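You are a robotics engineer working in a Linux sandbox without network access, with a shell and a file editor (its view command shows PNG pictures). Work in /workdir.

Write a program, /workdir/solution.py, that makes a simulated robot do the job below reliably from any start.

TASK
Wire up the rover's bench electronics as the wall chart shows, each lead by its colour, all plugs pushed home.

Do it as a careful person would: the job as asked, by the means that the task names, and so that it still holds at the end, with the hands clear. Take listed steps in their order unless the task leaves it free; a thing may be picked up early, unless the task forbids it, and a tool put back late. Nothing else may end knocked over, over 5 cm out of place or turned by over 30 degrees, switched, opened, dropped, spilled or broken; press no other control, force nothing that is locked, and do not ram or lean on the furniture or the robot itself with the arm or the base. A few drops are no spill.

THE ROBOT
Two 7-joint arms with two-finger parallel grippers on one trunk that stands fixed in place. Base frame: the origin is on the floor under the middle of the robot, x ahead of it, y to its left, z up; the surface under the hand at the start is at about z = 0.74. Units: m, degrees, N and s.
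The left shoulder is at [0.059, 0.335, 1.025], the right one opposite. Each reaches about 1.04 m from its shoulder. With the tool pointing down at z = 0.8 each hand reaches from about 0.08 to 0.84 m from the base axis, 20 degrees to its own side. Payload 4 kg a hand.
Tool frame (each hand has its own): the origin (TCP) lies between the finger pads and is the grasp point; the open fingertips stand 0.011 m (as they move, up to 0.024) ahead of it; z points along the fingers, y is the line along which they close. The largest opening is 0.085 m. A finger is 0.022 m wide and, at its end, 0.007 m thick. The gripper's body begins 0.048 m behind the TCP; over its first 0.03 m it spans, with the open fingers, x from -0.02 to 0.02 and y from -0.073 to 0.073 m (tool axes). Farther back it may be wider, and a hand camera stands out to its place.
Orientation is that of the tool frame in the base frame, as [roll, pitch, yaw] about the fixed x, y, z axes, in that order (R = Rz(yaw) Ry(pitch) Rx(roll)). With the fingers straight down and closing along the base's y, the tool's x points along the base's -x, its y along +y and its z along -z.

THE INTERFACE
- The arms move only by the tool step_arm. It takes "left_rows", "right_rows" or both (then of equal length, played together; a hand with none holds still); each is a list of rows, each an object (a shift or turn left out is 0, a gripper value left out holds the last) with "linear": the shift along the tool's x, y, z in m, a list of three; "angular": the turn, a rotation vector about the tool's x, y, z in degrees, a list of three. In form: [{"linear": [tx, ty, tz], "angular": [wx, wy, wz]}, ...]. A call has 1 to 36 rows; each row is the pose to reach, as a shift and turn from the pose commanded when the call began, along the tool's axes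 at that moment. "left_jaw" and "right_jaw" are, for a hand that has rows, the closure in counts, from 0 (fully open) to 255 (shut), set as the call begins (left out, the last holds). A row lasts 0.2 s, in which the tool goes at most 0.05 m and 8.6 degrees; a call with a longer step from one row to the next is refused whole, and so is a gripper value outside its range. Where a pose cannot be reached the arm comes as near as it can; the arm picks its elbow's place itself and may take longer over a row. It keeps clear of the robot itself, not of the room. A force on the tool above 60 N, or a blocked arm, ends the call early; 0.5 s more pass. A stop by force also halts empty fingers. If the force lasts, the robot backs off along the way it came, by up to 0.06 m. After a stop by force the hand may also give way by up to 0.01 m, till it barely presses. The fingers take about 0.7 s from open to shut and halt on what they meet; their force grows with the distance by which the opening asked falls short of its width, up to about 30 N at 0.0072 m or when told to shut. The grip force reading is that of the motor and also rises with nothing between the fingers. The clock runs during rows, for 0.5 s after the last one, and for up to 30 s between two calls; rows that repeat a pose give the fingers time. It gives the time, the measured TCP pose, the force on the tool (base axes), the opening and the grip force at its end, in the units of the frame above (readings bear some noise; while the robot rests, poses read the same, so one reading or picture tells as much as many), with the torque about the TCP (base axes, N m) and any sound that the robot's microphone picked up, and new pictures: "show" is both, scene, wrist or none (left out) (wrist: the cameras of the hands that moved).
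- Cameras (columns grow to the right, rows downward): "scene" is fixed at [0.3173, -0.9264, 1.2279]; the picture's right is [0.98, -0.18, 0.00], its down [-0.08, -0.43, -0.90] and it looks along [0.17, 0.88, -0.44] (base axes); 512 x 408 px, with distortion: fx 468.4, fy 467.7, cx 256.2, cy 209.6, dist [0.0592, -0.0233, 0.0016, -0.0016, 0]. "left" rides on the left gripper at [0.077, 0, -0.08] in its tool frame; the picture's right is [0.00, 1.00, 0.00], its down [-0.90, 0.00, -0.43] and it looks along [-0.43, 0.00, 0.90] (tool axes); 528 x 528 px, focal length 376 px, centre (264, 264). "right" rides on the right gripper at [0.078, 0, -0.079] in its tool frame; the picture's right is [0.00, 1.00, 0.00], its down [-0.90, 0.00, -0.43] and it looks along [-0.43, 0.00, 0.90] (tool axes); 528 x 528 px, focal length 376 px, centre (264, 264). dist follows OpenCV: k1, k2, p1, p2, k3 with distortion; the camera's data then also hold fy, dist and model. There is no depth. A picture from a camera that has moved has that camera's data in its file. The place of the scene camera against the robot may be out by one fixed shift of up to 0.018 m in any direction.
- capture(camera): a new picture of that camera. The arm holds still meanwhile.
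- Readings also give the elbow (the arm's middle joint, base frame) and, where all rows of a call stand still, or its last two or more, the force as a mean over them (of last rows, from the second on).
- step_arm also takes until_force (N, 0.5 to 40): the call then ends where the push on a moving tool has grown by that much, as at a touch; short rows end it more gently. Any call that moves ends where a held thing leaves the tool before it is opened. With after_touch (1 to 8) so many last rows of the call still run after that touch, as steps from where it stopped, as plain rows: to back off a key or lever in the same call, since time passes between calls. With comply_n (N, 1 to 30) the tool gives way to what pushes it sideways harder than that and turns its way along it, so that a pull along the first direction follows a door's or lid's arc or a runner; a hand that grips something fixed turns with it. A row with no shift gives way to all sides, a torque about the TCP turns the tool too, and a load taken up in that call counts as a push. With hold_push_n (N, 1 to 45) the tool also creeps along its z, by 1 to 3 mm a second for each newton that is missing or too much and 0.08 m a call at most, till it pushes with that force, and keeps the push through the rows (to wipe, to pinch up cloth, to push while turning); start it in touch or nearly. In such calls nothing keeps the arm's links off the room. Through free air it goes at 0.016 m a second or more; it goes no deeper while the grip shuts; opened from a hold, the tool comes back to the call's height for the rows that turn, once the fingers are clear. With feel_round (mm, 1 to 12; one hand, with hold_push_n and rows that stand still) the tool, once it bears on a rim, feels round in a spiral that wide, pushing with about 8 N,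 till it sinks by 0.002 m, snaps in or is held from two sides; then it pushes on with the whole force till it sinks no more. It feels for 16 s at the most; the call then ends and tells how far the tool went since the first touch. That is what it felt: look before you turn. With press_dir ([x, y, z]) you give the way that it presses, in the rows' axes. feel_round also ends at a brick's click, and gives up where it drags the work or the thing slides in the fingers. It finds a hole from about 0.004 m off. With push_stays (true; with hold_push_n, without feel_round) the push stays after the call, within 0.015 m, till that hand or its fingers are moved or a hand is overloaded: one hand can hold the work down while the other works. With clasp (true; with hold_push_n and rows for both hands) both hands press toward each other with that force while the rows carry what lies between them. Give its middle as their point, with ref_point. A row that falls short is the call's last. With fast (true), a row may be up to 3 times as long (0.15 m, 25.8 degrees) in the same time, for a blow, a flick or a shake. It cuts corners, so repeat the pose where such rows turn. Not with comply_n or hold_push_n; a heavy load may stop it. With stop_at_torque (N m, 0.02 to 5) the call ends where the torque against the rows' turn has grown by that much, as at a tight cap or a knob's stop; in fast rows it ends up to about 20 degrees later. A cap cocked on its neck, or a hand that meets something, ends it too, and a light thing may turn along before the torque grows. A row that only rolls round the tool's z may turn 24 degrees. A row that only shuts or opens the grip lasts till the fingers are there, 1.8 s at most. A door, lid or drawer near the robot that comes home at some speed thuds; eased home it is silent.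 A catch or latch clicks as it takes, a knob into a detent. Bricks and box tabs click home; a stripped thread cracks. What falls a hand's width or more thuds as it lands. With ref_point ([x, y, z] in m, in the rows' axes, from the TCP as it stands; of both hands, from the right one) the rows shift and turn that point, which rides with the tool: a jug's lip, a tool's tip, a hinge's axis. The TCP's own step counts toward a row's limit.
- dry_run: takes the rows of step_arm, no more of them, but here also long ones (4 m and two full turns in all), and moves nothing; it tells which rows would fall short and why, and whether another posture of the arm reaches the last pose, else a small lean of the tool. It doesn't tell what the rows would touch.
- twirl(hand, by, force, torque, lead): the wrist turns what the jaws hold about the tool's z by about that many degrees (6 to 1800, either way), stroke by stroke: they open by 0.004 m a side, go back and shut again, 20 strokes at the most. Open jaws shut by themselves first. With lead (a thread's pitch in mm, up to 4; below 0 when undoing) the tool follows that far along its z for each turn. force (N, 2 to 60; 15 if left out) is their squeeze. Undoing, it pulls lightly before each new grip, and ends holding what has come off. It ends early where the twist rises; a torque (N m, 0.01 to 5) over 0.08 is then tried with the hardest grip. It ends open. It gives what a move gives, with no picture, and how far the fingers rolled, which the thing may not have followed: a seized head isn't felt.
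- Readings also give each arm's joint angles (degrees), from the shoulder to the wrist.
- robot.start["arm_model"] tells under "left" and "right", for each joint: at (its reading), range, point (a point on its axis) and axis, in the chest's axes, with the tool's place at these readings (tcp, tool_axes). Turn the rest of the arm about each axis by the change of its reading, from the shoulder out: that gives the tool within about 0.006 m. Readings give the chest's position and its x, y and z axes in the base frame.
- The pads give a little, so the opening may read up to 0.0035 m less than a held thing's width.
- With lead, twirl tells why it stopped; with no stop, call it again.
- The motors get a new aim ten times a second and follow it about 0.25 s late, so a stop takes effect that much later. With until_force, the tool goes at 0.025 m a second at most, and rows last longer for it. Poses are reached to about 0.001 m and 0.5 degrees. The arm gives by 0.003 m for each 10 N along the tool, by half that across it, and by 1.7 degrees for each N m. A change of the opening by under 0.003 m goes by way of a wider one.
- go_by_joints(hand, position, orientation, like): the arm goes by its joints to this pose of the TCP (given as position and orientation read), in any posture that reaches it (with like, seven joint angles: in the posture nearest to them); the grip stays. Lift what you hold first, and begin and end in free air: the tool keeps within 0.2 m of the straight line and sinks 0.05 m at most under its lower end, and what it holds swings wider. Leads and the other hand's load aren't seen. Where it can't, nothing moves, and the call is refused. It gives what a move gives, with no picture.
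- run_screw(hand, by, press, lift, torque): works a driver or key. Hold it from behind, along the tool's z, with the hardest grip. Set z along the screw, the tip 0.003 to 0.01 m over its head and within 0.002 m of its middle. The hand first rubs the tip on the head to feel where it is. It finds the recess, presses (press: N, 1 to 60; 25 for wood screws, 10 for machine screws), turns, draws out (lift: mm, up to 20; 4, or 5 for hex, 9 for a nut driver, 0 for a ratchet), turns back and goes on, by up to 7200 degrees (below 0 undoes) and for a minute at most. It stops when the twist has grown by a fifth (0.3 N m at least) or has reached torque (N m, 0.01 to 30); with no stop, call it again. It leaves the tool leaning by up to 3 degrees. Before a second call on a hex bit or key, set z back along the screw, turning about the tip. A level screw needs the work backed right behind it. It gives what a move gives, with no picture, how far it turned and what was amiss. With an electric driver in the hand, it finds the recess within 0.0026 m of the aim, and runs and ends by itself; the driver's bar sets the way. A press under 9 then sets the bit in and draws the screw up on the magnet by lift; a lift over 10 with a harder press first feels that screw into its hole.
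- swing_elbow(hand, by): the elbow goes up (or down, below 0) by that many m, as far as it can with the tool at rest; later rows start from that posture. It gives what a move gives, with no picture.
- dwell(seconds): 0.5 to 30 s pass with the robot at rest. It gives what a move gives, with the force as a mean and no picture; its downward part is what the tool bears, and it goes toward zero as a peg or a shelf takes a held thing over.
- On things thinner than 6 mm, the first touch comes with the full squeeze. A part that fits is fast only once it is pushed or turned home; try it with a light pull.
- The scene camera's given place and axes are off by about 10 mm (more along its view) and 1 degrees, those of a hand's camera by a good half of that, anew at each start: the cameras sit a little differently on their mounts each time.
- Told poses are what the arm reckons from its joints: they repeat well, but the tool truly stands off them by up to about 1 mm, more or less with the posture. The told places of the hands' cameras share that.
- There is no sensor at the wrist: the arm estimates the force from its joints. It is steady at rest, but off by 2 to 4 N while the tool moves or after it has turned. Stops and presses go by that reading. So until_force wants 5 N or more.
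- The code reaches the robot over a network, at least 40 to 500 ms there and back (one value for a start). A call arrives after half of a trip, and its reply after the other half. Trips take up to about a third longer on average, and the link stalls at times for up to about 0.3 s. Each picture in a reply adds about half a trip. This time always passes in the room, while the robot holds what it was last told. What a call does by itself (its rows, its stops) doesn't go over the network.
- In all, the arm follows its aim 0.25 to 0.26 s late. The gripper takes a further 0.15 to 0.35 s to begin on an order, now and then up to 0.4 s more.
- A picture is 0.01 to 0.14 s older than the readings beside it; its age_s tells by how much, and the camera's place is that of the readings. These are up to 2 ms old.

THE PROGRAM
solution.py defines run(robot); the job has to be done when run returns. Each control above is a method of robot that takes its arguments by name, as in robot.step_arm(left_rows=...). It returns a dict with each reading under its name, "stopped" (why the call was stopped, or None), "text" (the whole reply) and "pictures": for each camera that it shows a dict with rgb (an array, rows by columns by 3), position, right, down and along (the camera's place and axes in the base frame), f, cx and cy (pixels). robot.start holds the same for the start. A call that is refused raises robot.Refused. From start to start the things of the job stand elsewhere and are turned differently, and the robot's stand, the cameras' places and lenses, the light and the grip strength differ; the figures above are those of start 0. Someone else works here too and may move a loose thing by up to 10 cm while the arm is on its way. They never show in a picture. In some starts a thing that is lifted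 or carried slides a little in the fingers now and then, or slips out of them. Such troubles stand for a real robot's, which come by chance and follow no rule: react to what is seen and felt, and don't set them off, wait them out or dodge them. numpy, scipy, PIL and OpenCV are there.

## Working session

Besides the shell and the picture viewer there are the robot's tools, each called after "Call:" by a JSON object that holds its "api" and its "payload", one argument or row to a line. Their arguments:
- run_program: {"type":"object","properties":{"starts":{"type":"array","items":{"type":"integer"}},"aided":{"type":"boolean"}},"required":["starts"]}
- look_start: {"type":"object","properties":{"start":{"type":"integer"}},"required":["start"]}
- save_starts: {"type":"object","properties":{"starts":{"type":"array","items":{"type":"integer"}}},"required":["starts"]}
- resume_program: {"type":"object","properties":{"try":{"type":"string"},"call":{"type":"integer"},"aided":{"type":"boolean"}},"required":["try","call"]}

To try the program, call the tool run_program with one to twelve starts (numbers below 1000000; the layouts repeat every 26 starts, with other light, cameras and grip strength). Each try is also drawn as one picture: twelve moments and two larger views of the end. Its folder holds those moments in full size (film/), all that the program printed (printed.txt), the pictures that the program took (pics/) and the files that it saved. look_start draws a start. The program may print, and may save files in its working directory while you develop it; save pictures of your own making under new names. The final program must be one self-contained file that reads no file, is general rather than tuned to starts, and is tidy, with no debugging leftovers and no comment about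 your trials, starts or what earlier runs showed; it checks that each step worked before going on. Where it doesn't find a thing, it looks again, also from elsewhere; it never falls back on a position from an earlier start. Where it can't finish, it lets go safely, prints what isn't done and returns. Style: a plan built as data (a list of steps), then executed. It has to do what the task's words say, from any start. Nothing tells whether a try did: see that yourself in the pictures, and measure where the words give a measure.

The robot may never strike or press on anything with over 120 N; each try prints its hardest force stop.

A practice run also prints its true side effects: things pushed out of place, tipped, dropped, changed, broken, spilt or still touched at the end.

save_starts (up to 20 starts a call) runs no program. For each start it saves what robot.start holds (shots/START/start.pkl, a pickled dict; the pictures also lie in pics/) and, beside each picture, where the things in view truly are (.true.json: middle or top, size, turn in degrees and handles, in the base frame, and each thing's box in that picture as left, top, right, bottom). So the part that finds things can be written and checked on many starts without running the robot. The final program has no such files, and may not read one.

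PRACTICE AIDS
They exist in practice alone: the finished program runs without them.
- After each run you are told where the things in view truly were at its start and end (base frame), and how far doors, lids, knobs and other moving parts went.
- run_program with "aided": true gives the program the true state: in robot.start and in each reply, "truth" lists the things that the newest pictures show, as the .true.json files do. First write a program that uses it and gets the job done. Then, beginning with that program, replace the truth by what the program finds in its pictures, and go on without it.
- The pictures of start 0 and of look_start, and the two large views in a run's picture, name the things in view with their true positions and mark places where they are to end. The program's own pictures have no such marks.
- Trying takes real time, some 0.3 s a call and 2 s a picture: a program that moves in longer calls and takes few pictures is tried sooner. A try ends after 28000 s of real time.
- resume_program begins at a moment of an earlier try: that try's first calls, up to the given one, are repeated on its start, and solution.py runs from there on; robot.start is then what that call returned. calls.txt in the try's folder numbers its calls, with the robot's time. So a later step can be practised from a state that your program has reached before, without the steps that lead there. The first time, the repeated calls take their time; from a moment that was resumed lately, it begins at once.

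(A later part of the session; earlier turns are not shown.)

Call:
{"api": "run_program", "payload": {
  "starts": [11,22,25],
  "aided": true
}}

```text
start 11: the program ran to its end; ended at 39 s after 20 calls; force stops 0; side effects: none; picture: runs/010_start11/film.png
truly, at the start (base frame, m): purple patch lead middle [0.412, 0.479, 0.743]; purple plug middle [0.525, 0.469, 0.748], turned 65.0 degrees; purple plug middle [0.491, 0.397, 0.748], turned 65.0 degrees; orange patch lead middle [0.347, 0.3, 0.743]; orange plug middle [0.459, 0.279, 0.748], turned 59.0 degrees; orange plug middle [0.418, 0.21, 0.748], turned 59.0 degrees; red patch lead middle [0.418, 0.011, 0.744]; red plug middle [0.526, 0.033, 0.748], turned 87.0 degrees; red plug middle [0.521, -0.047, 0.748], turned 87.0 degrees; yellow patch lead middle [0.419, -0.054, 0.743]; yellow plug middle [0.522, -0.004, 0.748], turned 96.0 degrees; yellow plug middle [0.529, -0.084, 0.748], turned 96.0 degrees; blue patch lead middle [0.36, -0.135, 0.744]; blue plug middle [0.445, -0.056, 0.748], turned 111.0 degrees; blue plug middle [0.477, -0.13, 0.747], turned 113.0 degrees; green patch lead middle [0.393, -0.278, 0.743]
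truly, at the end (base frame, m): purple patch lead middle [0.412, 0.479, 0.743]; purple plug middle [0.525, 0.469, 0.748], turned 65.0 degrees; purple plug middle [0.491, 0.397, 0.748], turned 65.0 degrees; orange patch lead middle [0.347, 0.3, 0.743]; orange plug middle [0.459, 0.279, 0.748], turned 59.0 degrees; orange plug middle [0.418, 0.21, 0.748], turned 59.0 degrees; red patch lead middle [0.418, 0.011, 0.744]; red plug middle [0.526, 0.033, 0.748], turned 87.0 degrees; red plug middle [0.521, -0.047, 0.748], turned 87.0 degrees; yellow patch lead middle [0.419, -0.054, 0.743]; yellow plug middle [0.522, -0.004, 0.748], turned 96.0 degrees; yellow plug middle [0.529, -0.084, 0.748], turned 96.0 degrees; blue patch lead middle [0.36, -0.135, 0.744]; blue plug middle [0.445, -0.056, 0.748], turned 111.0 degrees; blue plug middle [0.477, -0.13, 0.747], turned 113.0 degrees; green patch lead middle [0.393, -0.278, 0.743]

start 22: the program ran to its end; ended at 41 s after 20 calls; force stops 0; side effects: none; picture: runs/010_start22/film.png
truly, at the start (base frame, m): purple patch lead middle [0.516, 0.271, 0.743]; purple plug middle [0.612, 0.332, 0.748], turned 103.0 degrees; purple plug middle [0.629, 0.254, 0.748], turned 103.0 degrees; orange patch lead middle [0.401, 0.151, 0.741]; orange plug middle [0.499, 0.209, 0.748], turned 101.0 degrees; orange plug middle [0.514, 0.131, 0.748], turned 101.0 degrees; red patch lead middle [0.491, 0.062, 0.743]; red plug middle [0.588, 0.122, 0.748], turned 101.0 degrees; red plug middle [0.604, 0.043, 0.748], turned 101.0 degrees; yellow patch lead middle [0.472, -0.099, 0.744]; yellow plug middle [0.548, -0.013, 0.748], turned 118.0 degrees; yellow plug middle [0.585, -0.084, 0.748], turned 117.0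 degrees; blue patch lead middle [0.477, -0.169, 0.744]; blue plug middle [0.593, -0.163, 0.748], turned 74.0 degrees; blue plug middle [0.569, -0.239, 0.747], turned 72.0 degrees; green patch lead middle [0.46, -0.382, 0.743]
truly, at the end (base frame, m): purple patch lead middle [0.516, 0.271, 0.743]; purple plug middle [0.612, 0.332, 0.748], turned 103.0 degrees; purple plug middle [0.629, 0.254, 0.748], turned 103.0 degrees; orange patch lead middle [0.401, 0.151, 0.741]; orange plug middle [0.499, 0.209, 0.748], turned 101.0 degrees; orange plug middle [0.514, 0.131, 0.748], turned 101.0 degrees; red patch lead middle [0.491, 0.062, 0.743]; red plug middle [0.588, 0.122, 0.748], turned 101.0 degrees; red plug middle [0.604, 0.043, 0.748], turned 101.0 degrees; yellow patch lead middle [0.472, -0.099, 0.744]; yellow plug middle [0.548, -0.013, 0.748], turned 118.0 degrees; yellow plug middle [0.585, -0.084, 0.748], turned 117.0 degrees; blue patch lead middle [0.477, -0.169, 0.744]; blue plug middle [0.593, -0.163, 0.748], turned 74.0 degrees; blue plug middle [0.569, -0.239, 0.747], turned 72.0 degrees; green patch lead middle [0.46, -0.382, 0.743]

start 25: the program ran to its end; ended at 39 s after 20 calls; force stops 0; side effects: none; picture: runs/010_start25/film.png
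truly, at the start (base frame, m): purple patch lead middle [0.371, 0.469, 0.743]; purple plug middle [0.485, 0.48, 0.748], turned 75.0 degrees; purple plug middle [0.465, 0.403, 0.748], turned 75.0 degrees; orange patch lead middle [0.304, 0.186, 0.741]; orange plug middle [0.415, 0.214, 0.748], turned 83.0 degrees; orange plug middle [0.405, 0.134, 0.748], turned 83.0 degrees; red patch lead middle [0.399, 0.074, 0.744]; red plug middle [0.5, 0.132, 0.748], turned 98.0 degrees; red plug middle [0.51, 0.053, 0.748], turned 98.0 degrees; yellow patch lead middle [0.353, 0.06, 0.743]; yellow plug middle [0.461, 0.097, 0.748], turned 89.0 degrees; yellow plug middle [0.459, 0.017, 0.748], turned 89.0 degrees; blue patch lead middle [0.407, -0.24, 0.743]; blue plug middle [0.476, -0.146, 0.747], turned 123.0 degrees; blue plug middle [0.52, -0.213, 0.747], turned 123.0 degrees; green patch lead middle [0.334, -0.392, 0.743]
truly, at the end (base frame, m): purple patch lead middle [0.371, 0.469, 0.743]; purple plug middle [0.485, 0.48, 0.748], turned 75.0 degrees; purple plug middle [0.465, 0.403, 0.748], turned 75.0 degrees; orange patch lead middle [0.304, 0.186, 0.741]; orange plug middle [0.415, 0.214, 0.748], turned 83.0 degrees; orange plug middle [0.405, 0.134, 0.748], turned 83.0 degrees; red patch lead middle [0.399, 0.074, 0.744]; red plug middle [0.5, 0.132, 0.748], turned 98.0 degrees; yellow patch lead middle [0.353, 0.06, 0.743]; yellow plug middle [0.461, 0.097, 0.748], turned 89.0 degrees; blue patch lead middle [0.407, -0.24, 0.743]; blue plug middle [0.476, -0.146, 0.747], turned 123.0 degrees; blue plug middle [0.52, -0.213, 0.747], turned 123.0 degrees; green patch lead middle [0.334, -0.392, 0.743]; green plug middle [0.42, -0.315, 0.747], turned 111.0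 degrees; green plug middle [0.449, -0.389, 0.747], turned 111.0 degrees
```

```bash
cd /workdir; ls; ls src dev runs; cat src/p0_head.py
```

```text
dev
pics
py
runs
shots
solution.py
src
start0
v
dev:
base.py
e1.py
e2.py
e3.py
e4.py
e5.py
fing0.py
kin.py
mont.py
rod.py
rodfit.py
show.py
sock0.py
u.py
ushape.npy

runs:
002_start1
004_start0
005_start0
006_start0
008_start0
008_start104
008_start130
008_start26
008_start52
008_start78
009_start130
009_start26
010_start11
010_start22
010_start25

src:
p0_head.py
p1_view.py
"""Wire up the rover's bench electronics as the wall chart shows.

The hand cameras are calibrated on the sockets and the fingers, the chart is read, and the
leads are plugged in one by one, the uppermost first. The plugs lie flat and the sockets face
up, so each plug is gripped at a slant, turned upright in the air and pressed in till it snaps.

A pose is (position, rotation matrix) in the base frame. A plug's frame lies in the middle of
its body's front face, with z toward the metal tip and y across the faces that get gripped.
"""
from collections import Counter
from dataclasses import dataclass, replace
from functools import cached_property
from itertools import permutations, product

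import cv2
import numpy as np
from scipy import ndimage
from scipy.optimize import least_squares
from scipy.spatial.transform import Rotation

X, Y, Z = np.eye(3)
SIDE = {"left": 1, "right": -1}

# The bench. Distances along x count from the row of sockets.
TABLE_Z = 0.74
TABLE_RGB = np.array([108.0, 124.0, 126.0])
SOCKET_Z = TABLE_Z + 0.038  # first guess, until the sockets are triangulated
TO_WALL, TO_EDGE = 0.09, 0.32
UNIT_FRONT, UNIT_BACK, UNIT_SIDE = 0.051, 0.042, 0.036
WHEEL_REACH, WHEEL_HEIGHT = 0.085, 0.085
ARCH_Z = 0.965  # plugged-in leads stay below this height

# The hand: where the nearly shut fingertips end, and half their width.
FINGER_TIP, FINGER_HALF = 0.0235, 0.011
MAX_OPENING = 0.0853
# The open pads as the hand camera sees them: x of the far edge, (x, z) of the near corner.
PAD_EDGE_X, PAD_CORNER = -0.011, (0.011, 0.0095)

# Lead colours: lowest and highest hue in degrees, least saturation.
COLOURS = {
    "red": (-14, 13, 0.48),
    "orange": (14, 34, 0.50),
    "yellow": (40, 70, 0.52),
    "green": (100, 155, 0.30),
    "blue": (209, 235, 0.36),
    "purple": (250, 300, 0.30),
}
GOLD_HUE = 44.5  # a gold housing lies below this hue, a yellow lead above it


@dataclass(frozen=True)
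class Shape:
    """Measures of a plug's body, with the length of its tip and its strain relief."""
    width: float
    height: float
    length: float
    rounding: float
    tip: float
    boot: float = 0.012


BARREL = Shape(0.016, 0.016, 0.028, 0.003, 0.0095)
USB = Shape(0.018, 0.015, 0.030, 0.0015, 0.011)


class Setback(Exception):
    """A step did not work out; the robot looks again and retries."""


# ---------------------------------------------------------------- geometry

def turned(vector):
    return Rotation.from_rotvec(vector).as_matrix()


def turn_of(matrix):
    return Rotation.from_matrix(matrix).as_rotvec()


def about(axis, degrees):
    return turned(np.radians(degrees) * axis)


def unit(vector):
    return vector / np.linalg.norm(vector, axis=-1, keepdims=True)


def heading(vector):
    return np.degrees(np.arctan2(vector[1], vector[0]))


def wrapped(degrees):
    return (degrees + 180) % 360 - 180


def tool_rotation(yaw=0, lean=0, roll=0):
    """Fingers pointing down, raised by lean toward the heading yaw, rolled about themselves."""
    return Rotation.from_euler("ZYZ", [yaw, 180 - lean, roll], degrees=True).as_matrix()


def lying(yaw, dip=0, roll=0):
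    """Rotation of a plug that points to the heading yaw; with no dip or roll its x is down."""
    return Rotation.from_euler("ZYZ", [yaw, 90 + dip, roll], degrees=True).as_matrix()


def subdivided(poses, shift, turn):
    """Poses after the first, filled in so that no step exceeds shift (m) or turn (degrees)."""
    steps = []
    for (p0, r0), (p1, r1) in zip(poses, poses[1:]):
        spin = turn_of(r0.T @ r1)
        count = max(1, np.linalg.norm(p1 - p0) / shift, np.degrees(np.linalg.norm(spin)) / turn)
        for part in np.linspace(0, 1, int(np.ceil(count)) + 1)[1:]:
            steps.append((p0 + part * (p1 - p0), r0 @ turned(part * spin)))
    return steps


def box_distance(points, low, high):
    beyond = np.maximum(low - points, points - high)
    return np.linalg.norm(np.maximum(beyond, 0), axis=-1) + np.minimum(beyond.max(-1), 0)
```

```bash
cd /workdir; cat src/p1_view.py; cat dev/kin.py
```

```text
# ---------------------------------------------------------------- pictures

def sample(image, pixels):
    return ndimage.map_coordinates(image, [pixels[..., 1], pixels[..., 0]], output=float,
                                   order=1, mode="nearest")


def grown(mask, radius):
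    disc = cv2.getStructuringElement(cv2.MORPH_ELLIPSE, (2 * radius + 1,) * 2)
    return cv2.dilate(mask.astype(np.uint8), disc) > 0


class View:
    """A hand camera's picture, with the error of its mount and its colour cast taken out."""

    def __init__(self, picture, mount=np.zeros(6), gains=np.ones(3)):
        told = np.column_stack([picture["right"], picture["down"], picture["along"]])
        self.origin = picture["position"] + told @ mount[:3]
        self.axes = told @ turned(mount[3:])
        self.focal, self.centre = picture["f"], np.array([picture["cx"], picture["cy"]])
        self.rgb, self.gains = picture["rgb"], gains

    def project(self, points):
        local = (points - self.origin) @ self.axes
        return self.centre + self.focal * local[..., :2] / np.maximum(local[..., 2:], 0.005)

    def scale(self, points):
        """Pixels a metre at these points."""
        return self.focal / np.maximum((points - self.origin) @ self.axes[:, 2], 0.005)

    def rays(self, pixels):
        return (pixels - self.centre) / self.focal @ self.axes[:, :2].T + self.axes[:, 2]

    def on_level(self, pixels, z):
        rays = self.rays(pixels)
        return self.origin + rays * (z - self.origin[2]) / np.minimum(rays[..., 2:], -0.01)

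    def shows(self, pixels, margin=3):
        size = np.array(self.rgb.shape[1::-1])
        return ((pixels >= margin) & (pixels < size - margin)).all(-1)

    def hull(self, points):
        """Mask of the convex body that the points span."""
        mask = np.zeros(self.rgb.shape[:2], np.uint8)
        outline = cv2.convexHull(self.project(points).round().astype(np.int32))
        return cv2.fillConvexPoly(mask, outline, 1) > 0

    @cached_property
    def grey(self):
        return cv2.GaussianBlur(self.rgb.astype(np.float32).mean(2), (0, 0), 0.6)

    @cached_property
    def hsv(self):
        smooth = cv2.GaussianBlur((self.rgb * self.gains).astype(np.float32), (0, 0), 0.7)
        return cv2.split(cv2.cvtColor(smooth, cv2.COLOR_RGB2HSV))

    def mask(self, colour):
        low, high, least = COLOURS[colour]
        hue, saturation, value = self.hsv
        return ((hue - low) % 360 < high - low) & (saturation > least) & (saturation * value > 14)


def sight_sockets(view):
    """Dark holes with a light rim in a plain surface, as (pixel, shape of the plug that fits)."""
    angles = np.linspace(0, 2 * np.pi, 32, endpoint=False)
    spokes = np.column_stack([np.cos(angles), np.sin(angles), 0 * angles])
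    radii = {BARREL: np.full(32, 0.003),
             USB: 1 / np.maximum(abs(spokes[:, 0]) / 0.0043, abs(spokes[:, 1]) / 0.0064)}

    def ring(middle, radius):
        return sample(view.grey, view.project(middle + spokes * radius[..., None]))

    found = []
    for level in (14, 19, 25, 33, 43, 55, 70, 90):
        dark = (view.grey < level).astype(np.uint8)
        for contour in cv2.findContours(dark, cv2.RETR_LIST, cv2.CHAIN_APPROX_NONE)[0]:
            if not 5 <= len(contour) <= 200:
                continue
            outline = view.on_level(contour[:, 0], SOCKET_Z)
            middle, (depth, width, _) = outline.mean(0), np.ptp(outline, axis=0)
            if not (0.002 < depth < 0.012 and 0.002 < width < 0.016):
                continue
            if any(np.linalg.norm(middle - other) < 0.005 for other, _ in found):
                continue
            shape = USB if width > 0.009 else BARREL
            radius = radii[shape]
            hole = ring(middle, 0.4 * radius)
            rim = ring(middle, radius + [[0], [0.0005], [0.001]]).max(0)
            around = ring(middle, radius + [[0.003], [0.0045], [0.006]])
            contrast = np.median(rim) - hole.mean()
            if (contrast < 15 or rim.min() - hole.max() < 0.4 * contrast
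                    or around.std() > 0.12 * contrast or hole.mean() > 0.85 * around.mean()
                    or not view.shows(view.project(middle + 0.009 * spokes)).all()):
                continue
            offsets = np.linspace(-0.002, 0.001, 61)
            for _ in range(3):
                profiles = ring(middle, radius + offsets[:, None])
                edges = offsets[np.argmax(profiles > (profiles.max(0) + hole.mean()) / 2, 0)]
                middle = middle + 1.8 * (spokes * edges[:, None]).mean(0)
            found.append((middle, shape))
    return [(view.project(middle), shape) for middle, shape in found]


def sight_pads(views):
    """For each open finger: pixels along its pad's far edge, and the row of its near corner."""
    brightest = np.max([view.grey for view in views], 0)
    limit = 0.45 * np.median(brightest[250:450, 200:330])

    def dark_length(profile):
        dark, light = profile[:2].mean(), profile[-2:].mean()
        return np.clip((light - profile) / max(light - dark, 1), 0, 1).sum() - 0.5

    pads = {}
    for side in (-1, 1):
        half = brightest[:, ::-side][:, :250]
        labels, _ = ndimage.label(ndimage.binary_opening(half[:, :240] < limit, np.ones((3, 3))))
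        finger = labels == 1 + np.bincount(labels[400:].ravel())[1:].argmax()
        top, inner = np.argmax(finger.any(1)), 239 - np.argmax(finger[:, ::-1], 1)
        edge = np.array([(inner[v] - 3 + dark_length(half[v, inner[v] - 3:inner[v] + 5]), v)
                         for v in range(top + 72, min(top + 120, len(half)), 4)])
        if side > 0:
            edge[:, 0] = brightest.shape[1] - 1 - edge[:, 0]
        upper = np.argmax(finger, 0)
        corner = np.median([upper[u] + 3 - dark_length(half[upper[u] + 3:upper[u] - 5:-1, u])
                            for u in range(inner[top + 6] - 16, inner[top + 6] - 5)])
        pads[side] = edge, corner
    return pads


def pad_errors(view, tool, pads):
    """Pixels by which the pads are seen off where the view expects them."""
    position, rotation = tool
    errors = []
    for side, (edge, corner) in pads.items():
        y = side * MAX_OPENING / 2
        marks = np.array([[PAD_EDGE_X, y, 0], [PAD_EDGE_X, y, -0.02],
                          [PAD_CORNER[0], y + side * 0.003, PAD_CORNER[1]]])
        near, far, tip = view.project(position + marks @ rotation.T)
        along = unit(far - near)
        errors += [np.median((edge - near) @ [along[1], -along[0]]), tip[1] - corner]
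    return errors


def sight_wiring(view):
    """Colours of the lines that leave the chart's terminals, from left to right."""
    names = list(COLOURS)
    labels = sum((index + 1) * view.mask(name) for index, name in enumerate(names))
    if view.axes[1, 0] > 0:
        labels = labels[:, ::-1]
    votes = Counter()
    for row in labels:
        runs = np.split(row, np.flatnonzero(np.diff(row)) + 1)
        lines = tuple(names[run[0] - 1] for run in runs if run[0] and 2 <= len(run) <= 14)
        if set(Counter(lines).values()) == {2}:
            votes[lines] += 1
    steady = [lines for lines, count in votes.items() if count >= 5]
    return max(steady, key=lambda lines: (len(lines), votes[lines]), default=())


def lies_over(view, upper, lower):
    """How many pixels of one lead interrupt the other lead's cable on the bench."""
    labels, count = ndimage.label(lower, np.ones((3, 3)))
    pieces = [labels == k for k in range(1, count + 1) if (labels == k).sum() > 25]
    touched = sum(grown(piece, 7).astype(int) for piece in pieces if (grown(piece, 3) & upper).any())
    return int(((touched >= 2) & upper).sum())


def turn_about(axis, angle):
    """Rotation matrices about one unit axis, for any array of angles in radians."""
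    k = np.cross(np.eye(3), axis)
    angle = np.asarray(angle, float)[..., None, None]
    return np.eye(3) + np.sin(angle) * k + (1 - np.cos(angle)) * (k @ k)


class Chain:
    """Kinematics of one arm, for many postures at once (angles in radians)."""

    def __init__(self, start, hand):
        model = start["arm_model"][hand]
        chest, axes = np.array(start["chest position"]), np.array(start["chest axes"])
        self.zero = np.radians(model["at"])
        self.low, self.high = np.radians(model["range"]).T
        self.points = np.array(model["point"]) @ axes + chest
        self.axes = np.array(model["axis"]) @ axes
        self.axes /= np.linalg.norm(self.axes, axis=1, keepdims=True)
        self.tcp = np.array(model["tcp"]) @ axes + chest
        self.tool = Ro.from_matrix((np.array(model["tool_axes"]) @ axes).T).as_matrix()

    def forward(self, q):
        rot, shift = np.tile(np.eye(3), (len(q), 1, 1)), np.zeros((len(q), 3))
        points, axes = [], []
        for j in range(7):
            points.append(rot @ self.points[j] + shift)
            axes.append(rot @ self.axes[j])
            rot = rot @ turn_about(self.axes[j], q[:, j] - self.zero[j])
            shift = points[-1] - rot @ self.points[j]
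        return rot @ self.tcp + shift, rot @ self.tool, np.stack(points, 1), np.stack(axes, 1)

    def solve(self, q, position, rotation, steps, w=np.ones(7)):
        """Least joint motion from q to the pose; gives postures, misses and joint places."""
        for step in range(steps + 1):
            tcp, tool, points, axes = self.forward(q)
            spin = Ro.from_matrix(rotation @ tool.transpose(0, 2, 1)).as_rotvec()
            error = np.hstack([position - tcp, 0.3 * spin])
            if step == steps:
                return q, np.linalg.norm(error, axis=1), points
            jac = np.concatenate([np.cross(axes, tcp[:, None] - points), 0.3 * axes], 2)
            gram = jac.transpose(0, 2, 1) @ (w[:,None]*jac) + 1e-4 * np.eye(6)
            move = w*(jac @ np.linalg.solve(gram, error[..., None]))[..., 0]
            move /= np.maximum(1, 2 * np.abs(move).max(1, keepdims=True))
            q = np.clip(q + move, self.low, self.high)
```

```bash
cd /workdir; cat dev/base.py dev/e5.py dev/u.py dev/show.py; cat py
```

```text
import numpy as np, cv2, pickle, time
from scipy.spatial.transform import Rotation as Ro
np.set_printoptions(precision=4,suppress=True,linewidth=200)
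def tool_rot(yaw,lean,roll=0):
    return Ro.from_euler('ZYZ',[yaw,180-lean,roll],degrees=True).as_matrix()
class Arm:
    def __init__(s,robot,h,log):
        s.r=robot;s.h=h;s.log=log
    @property
    def last(s): return s.log[-1]
    def pose(s):
        return np.array(s.last[s.h+'_position']),Ro.from_euler('xyz',s.last[s.h+'_orientation'],degrees=True).as_matrix()
    def step(s,rows,jaw=None,**k):
        k[s.h+'_rows']=rows
        if jaw is not None:k[s.h+'_jaw']=int(jaw)
        r=s.r.step_arm(**k); s.log.append(r)
        print(len(s.log)-1,s.h,'t',r['clock'],r[s.h+'_position'],r[s.h+'_orientation'],'F',r[s.h+'_force'],'w',r[s.h+'_width'],r[s.h+'_gripper_force'],'q',r[s.h+'_joint angles'],r['stopped'],[(a,b) for a,b in r.items() if a not in s.log[0] and 'allow a turn' not in a])
        return r
    def move(s,p,R=None,v=0.04,w=8,jaw=None,show=None,**k):
        p0,R0=s.pose()
        if R is None:R=R0
        d=R0.T@(np.array(p)-p0); a=Ro.from_matrix(R0.T@R).as_rotvec(degrees=True)
        n=int(max(1,np.ceil(np.linalg.norm(d)/v),np.ceil(np.linalg.norm(a)/w)))
        if show:k['show']=show
        return s.step([{'linear':list(d*i/n),'angular':list(a*i/n)} for i in range(1,n+1)],jaw,**k)
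    def jaw(s,j,**k): return s.step([{'linear':[0,0,0]}],j,**k)
    def cap(s,c=None):
        r=s.r.capture(camera=c or s.h); 
        q=dict(s.last); q.update(r); s.log.append(q); return q
def run(robot):
    log=[robot.start]
    try: main(robot,Arm(robot,'left',log),Arm(robot,'right',log))
    finally: pickle.dump(log,open("log.pkl","wb")); print(" "*3000)
def both(L,R,pl,Rl,pr,Rr):
    k={};ps={}
    for A,p,Q in((L,pl,Rl),(R,pr,Rr)):
        p0,R0=A.pose();ps[A.h]=R0.T@(np.array(p)-p0),Ro.from_matrix(R0.T@Q).as_rotvec(degrees=True)
    n=int(max(max(np.ceil(np.linalg.norm(d)/.045),np.ceil(np.linalg.norm(a)/8)) for d,a in ps.values()))
    rows={h:[{'linear':list(d*min(i,n)/n),'angular':list(a*min(i,n)/n)} for i in range(1,n+2)] for h,(d,a) in ps.items()}
    L.step(rows['left'],right_rows=rows['right'],show='wrist')
def main(robot,L,R):
    xs=np.median([View(p).on_level(uv,SOCKET_Z)[0] for h,p in robot.start['pictures'].items() if h!='scene' for uv,_ in sight_sockets(View(p))]);print(xs)
    for a,b in((.12,-.36),(.36,-.12)):both(L,R,[xs-.25,a,1.06],tool_rot(0,0),[xs-.25,b,1.06],tool_rot(0,0))
    for a in(.36,.24,.12,0):both(L,R,[xs-.06,a,.9],tool_rot(0,15),[xs-.06,a-.38,.9],tool_rot(0,15))
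    for yaw,lean,roll,dx,z in((0,45,0,.13,.85),(0,30,45,.09,.88),(0,35,90,.09,.87),(0,40,135,.08,.87),(0,45,180,.07,.85),(0,65,180,.08,.86)):
        both(L,R,[xs-dx,.17,z],tool_rot(yaw,lean,-roll),[xs-dx,-.19,z],tool_rot(yaw,lean,roll))
    both(L,R,[.5,.3,1.05],tool_rot(0,20,-90),[.5,-.15,1.05],tool_rot(0,20,90))
    both(L,R,[.4,.42,1.1],tool_rot(0,0),[xs-.22,-.03,1.15],tool_rot(0,45))
    for rows in([{'linear':[0,0,.05]}],[{'linear':[0,0,.05]},{'linear':[0,0,.9]},{'linear':[0,0,.05],'angular':[0,0,-170]}]):print('#',robot.dry_run(right_rows=rows))
    for j in (100,160,180,200):L.jaw(j)
    print(' '*3000)
import pickle,cv2,numpy as np,sys,glob,json
sys.path.insert(0,'/workdir/dev'); sys.path.insert(0,'/workdir')
from show import mont
from scipy.spatial.transform import Rotation as Ro
np.set_printoptions(precision=4,suppress=True,linewidth=200)
def load(n): return pickle.load(open(glob.glob('/workdir/runs/%03d_*'%int(n))[0]+'/log.pkl','rb'))
def shot(s): return pickle.load(open(f'/workdir/shots/{s}/start.pkl','rb'))
def ray(p,u,v):
    d=p['along']+p['right']*(u-p['cx'])/p['f']+p['down']*(v-p['cy'])/p['f'];return d/np.linalg.norm(d)
def atz(p,u,v,z):
    d=ray(p,u,v);return p['position']+d*(z-p['position'][2])/d[2]
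def proj(p,X):
    d=np.array(X)-p['position'];z=d@p['along'];return np.stack([p['cx']+p['f']*(d@p['right'])/z,p['cy']+p['f']*(d@p['down'])/z],-1)
def tri(obs):
    A=np.zeros((3,3));b=np.zeros(3)
    for p,u,v in obs:
        d=ray(p,u,v);M=np.eye(3)-np.outer(d,d);A+=M;b+=M@p['position']
    return np.linalg.solve(A,b)
def crop(p,u,v,r,size=400):
    im=p['rgb'][:,:,::-1] if isinstance(p,dict) else p
    s=size/(2*r);M=np.array([[s,0,size/2-s*u],[0,s,size/2-s*v]]);return cv2.warpAffine(np.ascontiguousarray(im),M,(size,size),flags=cv2.INTER_CUBIC)
def ortho(p,z,x0,x1,y0,y1,res):
    xs=np.arange(x1,x0,-res);ys=np.arange(y1,y0,-res)
    Y,X=np.meshgrid(ys,xs);uv=proj(p,np.stack([X,Y,X*0+z],-1)).astype(np.float32)
    return cv2.remap(np.ascontiguousarray(p['rgb'][:,:,::-1]),uv[...,0],uv[...,1],cv2.INTER_CUBIC)
import pickle,cv2,numpy as np,sys
def mont(ims,cols,path='v/a.jpg',scale=1):
    h=max(i.shape[0] for i in ims);w=max(i.shape[1] for i in ims)
    ims=[cv2.copyMakeBorder(i,0,h-i.shape[0],0,w-i.shape[1],0) for i in ims]
    while len(ims)%cols: ims.append(ims[0]*0)
    m=np.vstack([np.hstack(ims[i:i+cols]) for i in range(0,len(ims),cols)])
    if scale!=1:m=cv2.resize(m,None,fx=scale,fy=scale,interpolation=cv2.INTER_AREA if scale<1 else cv2.INTER_CUBIC)
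    cv2.imwrite(path,m,[1,93])
if __name__=='__main__':
    import glob
    log=pickle.load(open(glob.glob('runs/'+sys.argv[1]+'_*')[0]+'/log.pkl','rb'))
    ims=[]
    for a in sys.argv[4:]:
        i=int(a.rstrip('lrs'))
        for c,p in (log[i].get('pictures') or {}).items():
            if a[-1] in 'lrs' and c[0]!=a[-1]: continue
            im=p['rgb'][:,:,::-1].copy(); cv2.putText(im,f'{i}{c[0]}',(5,25),0,0.8,(0,255,255),2); ims.append(im)
    mont(ims,int(sys.argv[2]),scale=float(sys.argv[3]))
#!/bin/bash
cd /workdir; rm -f v/a.jpg; PYTHONPATH=$PYTHONPATH:/workdir/dev:/workdir python3 "$@"
```

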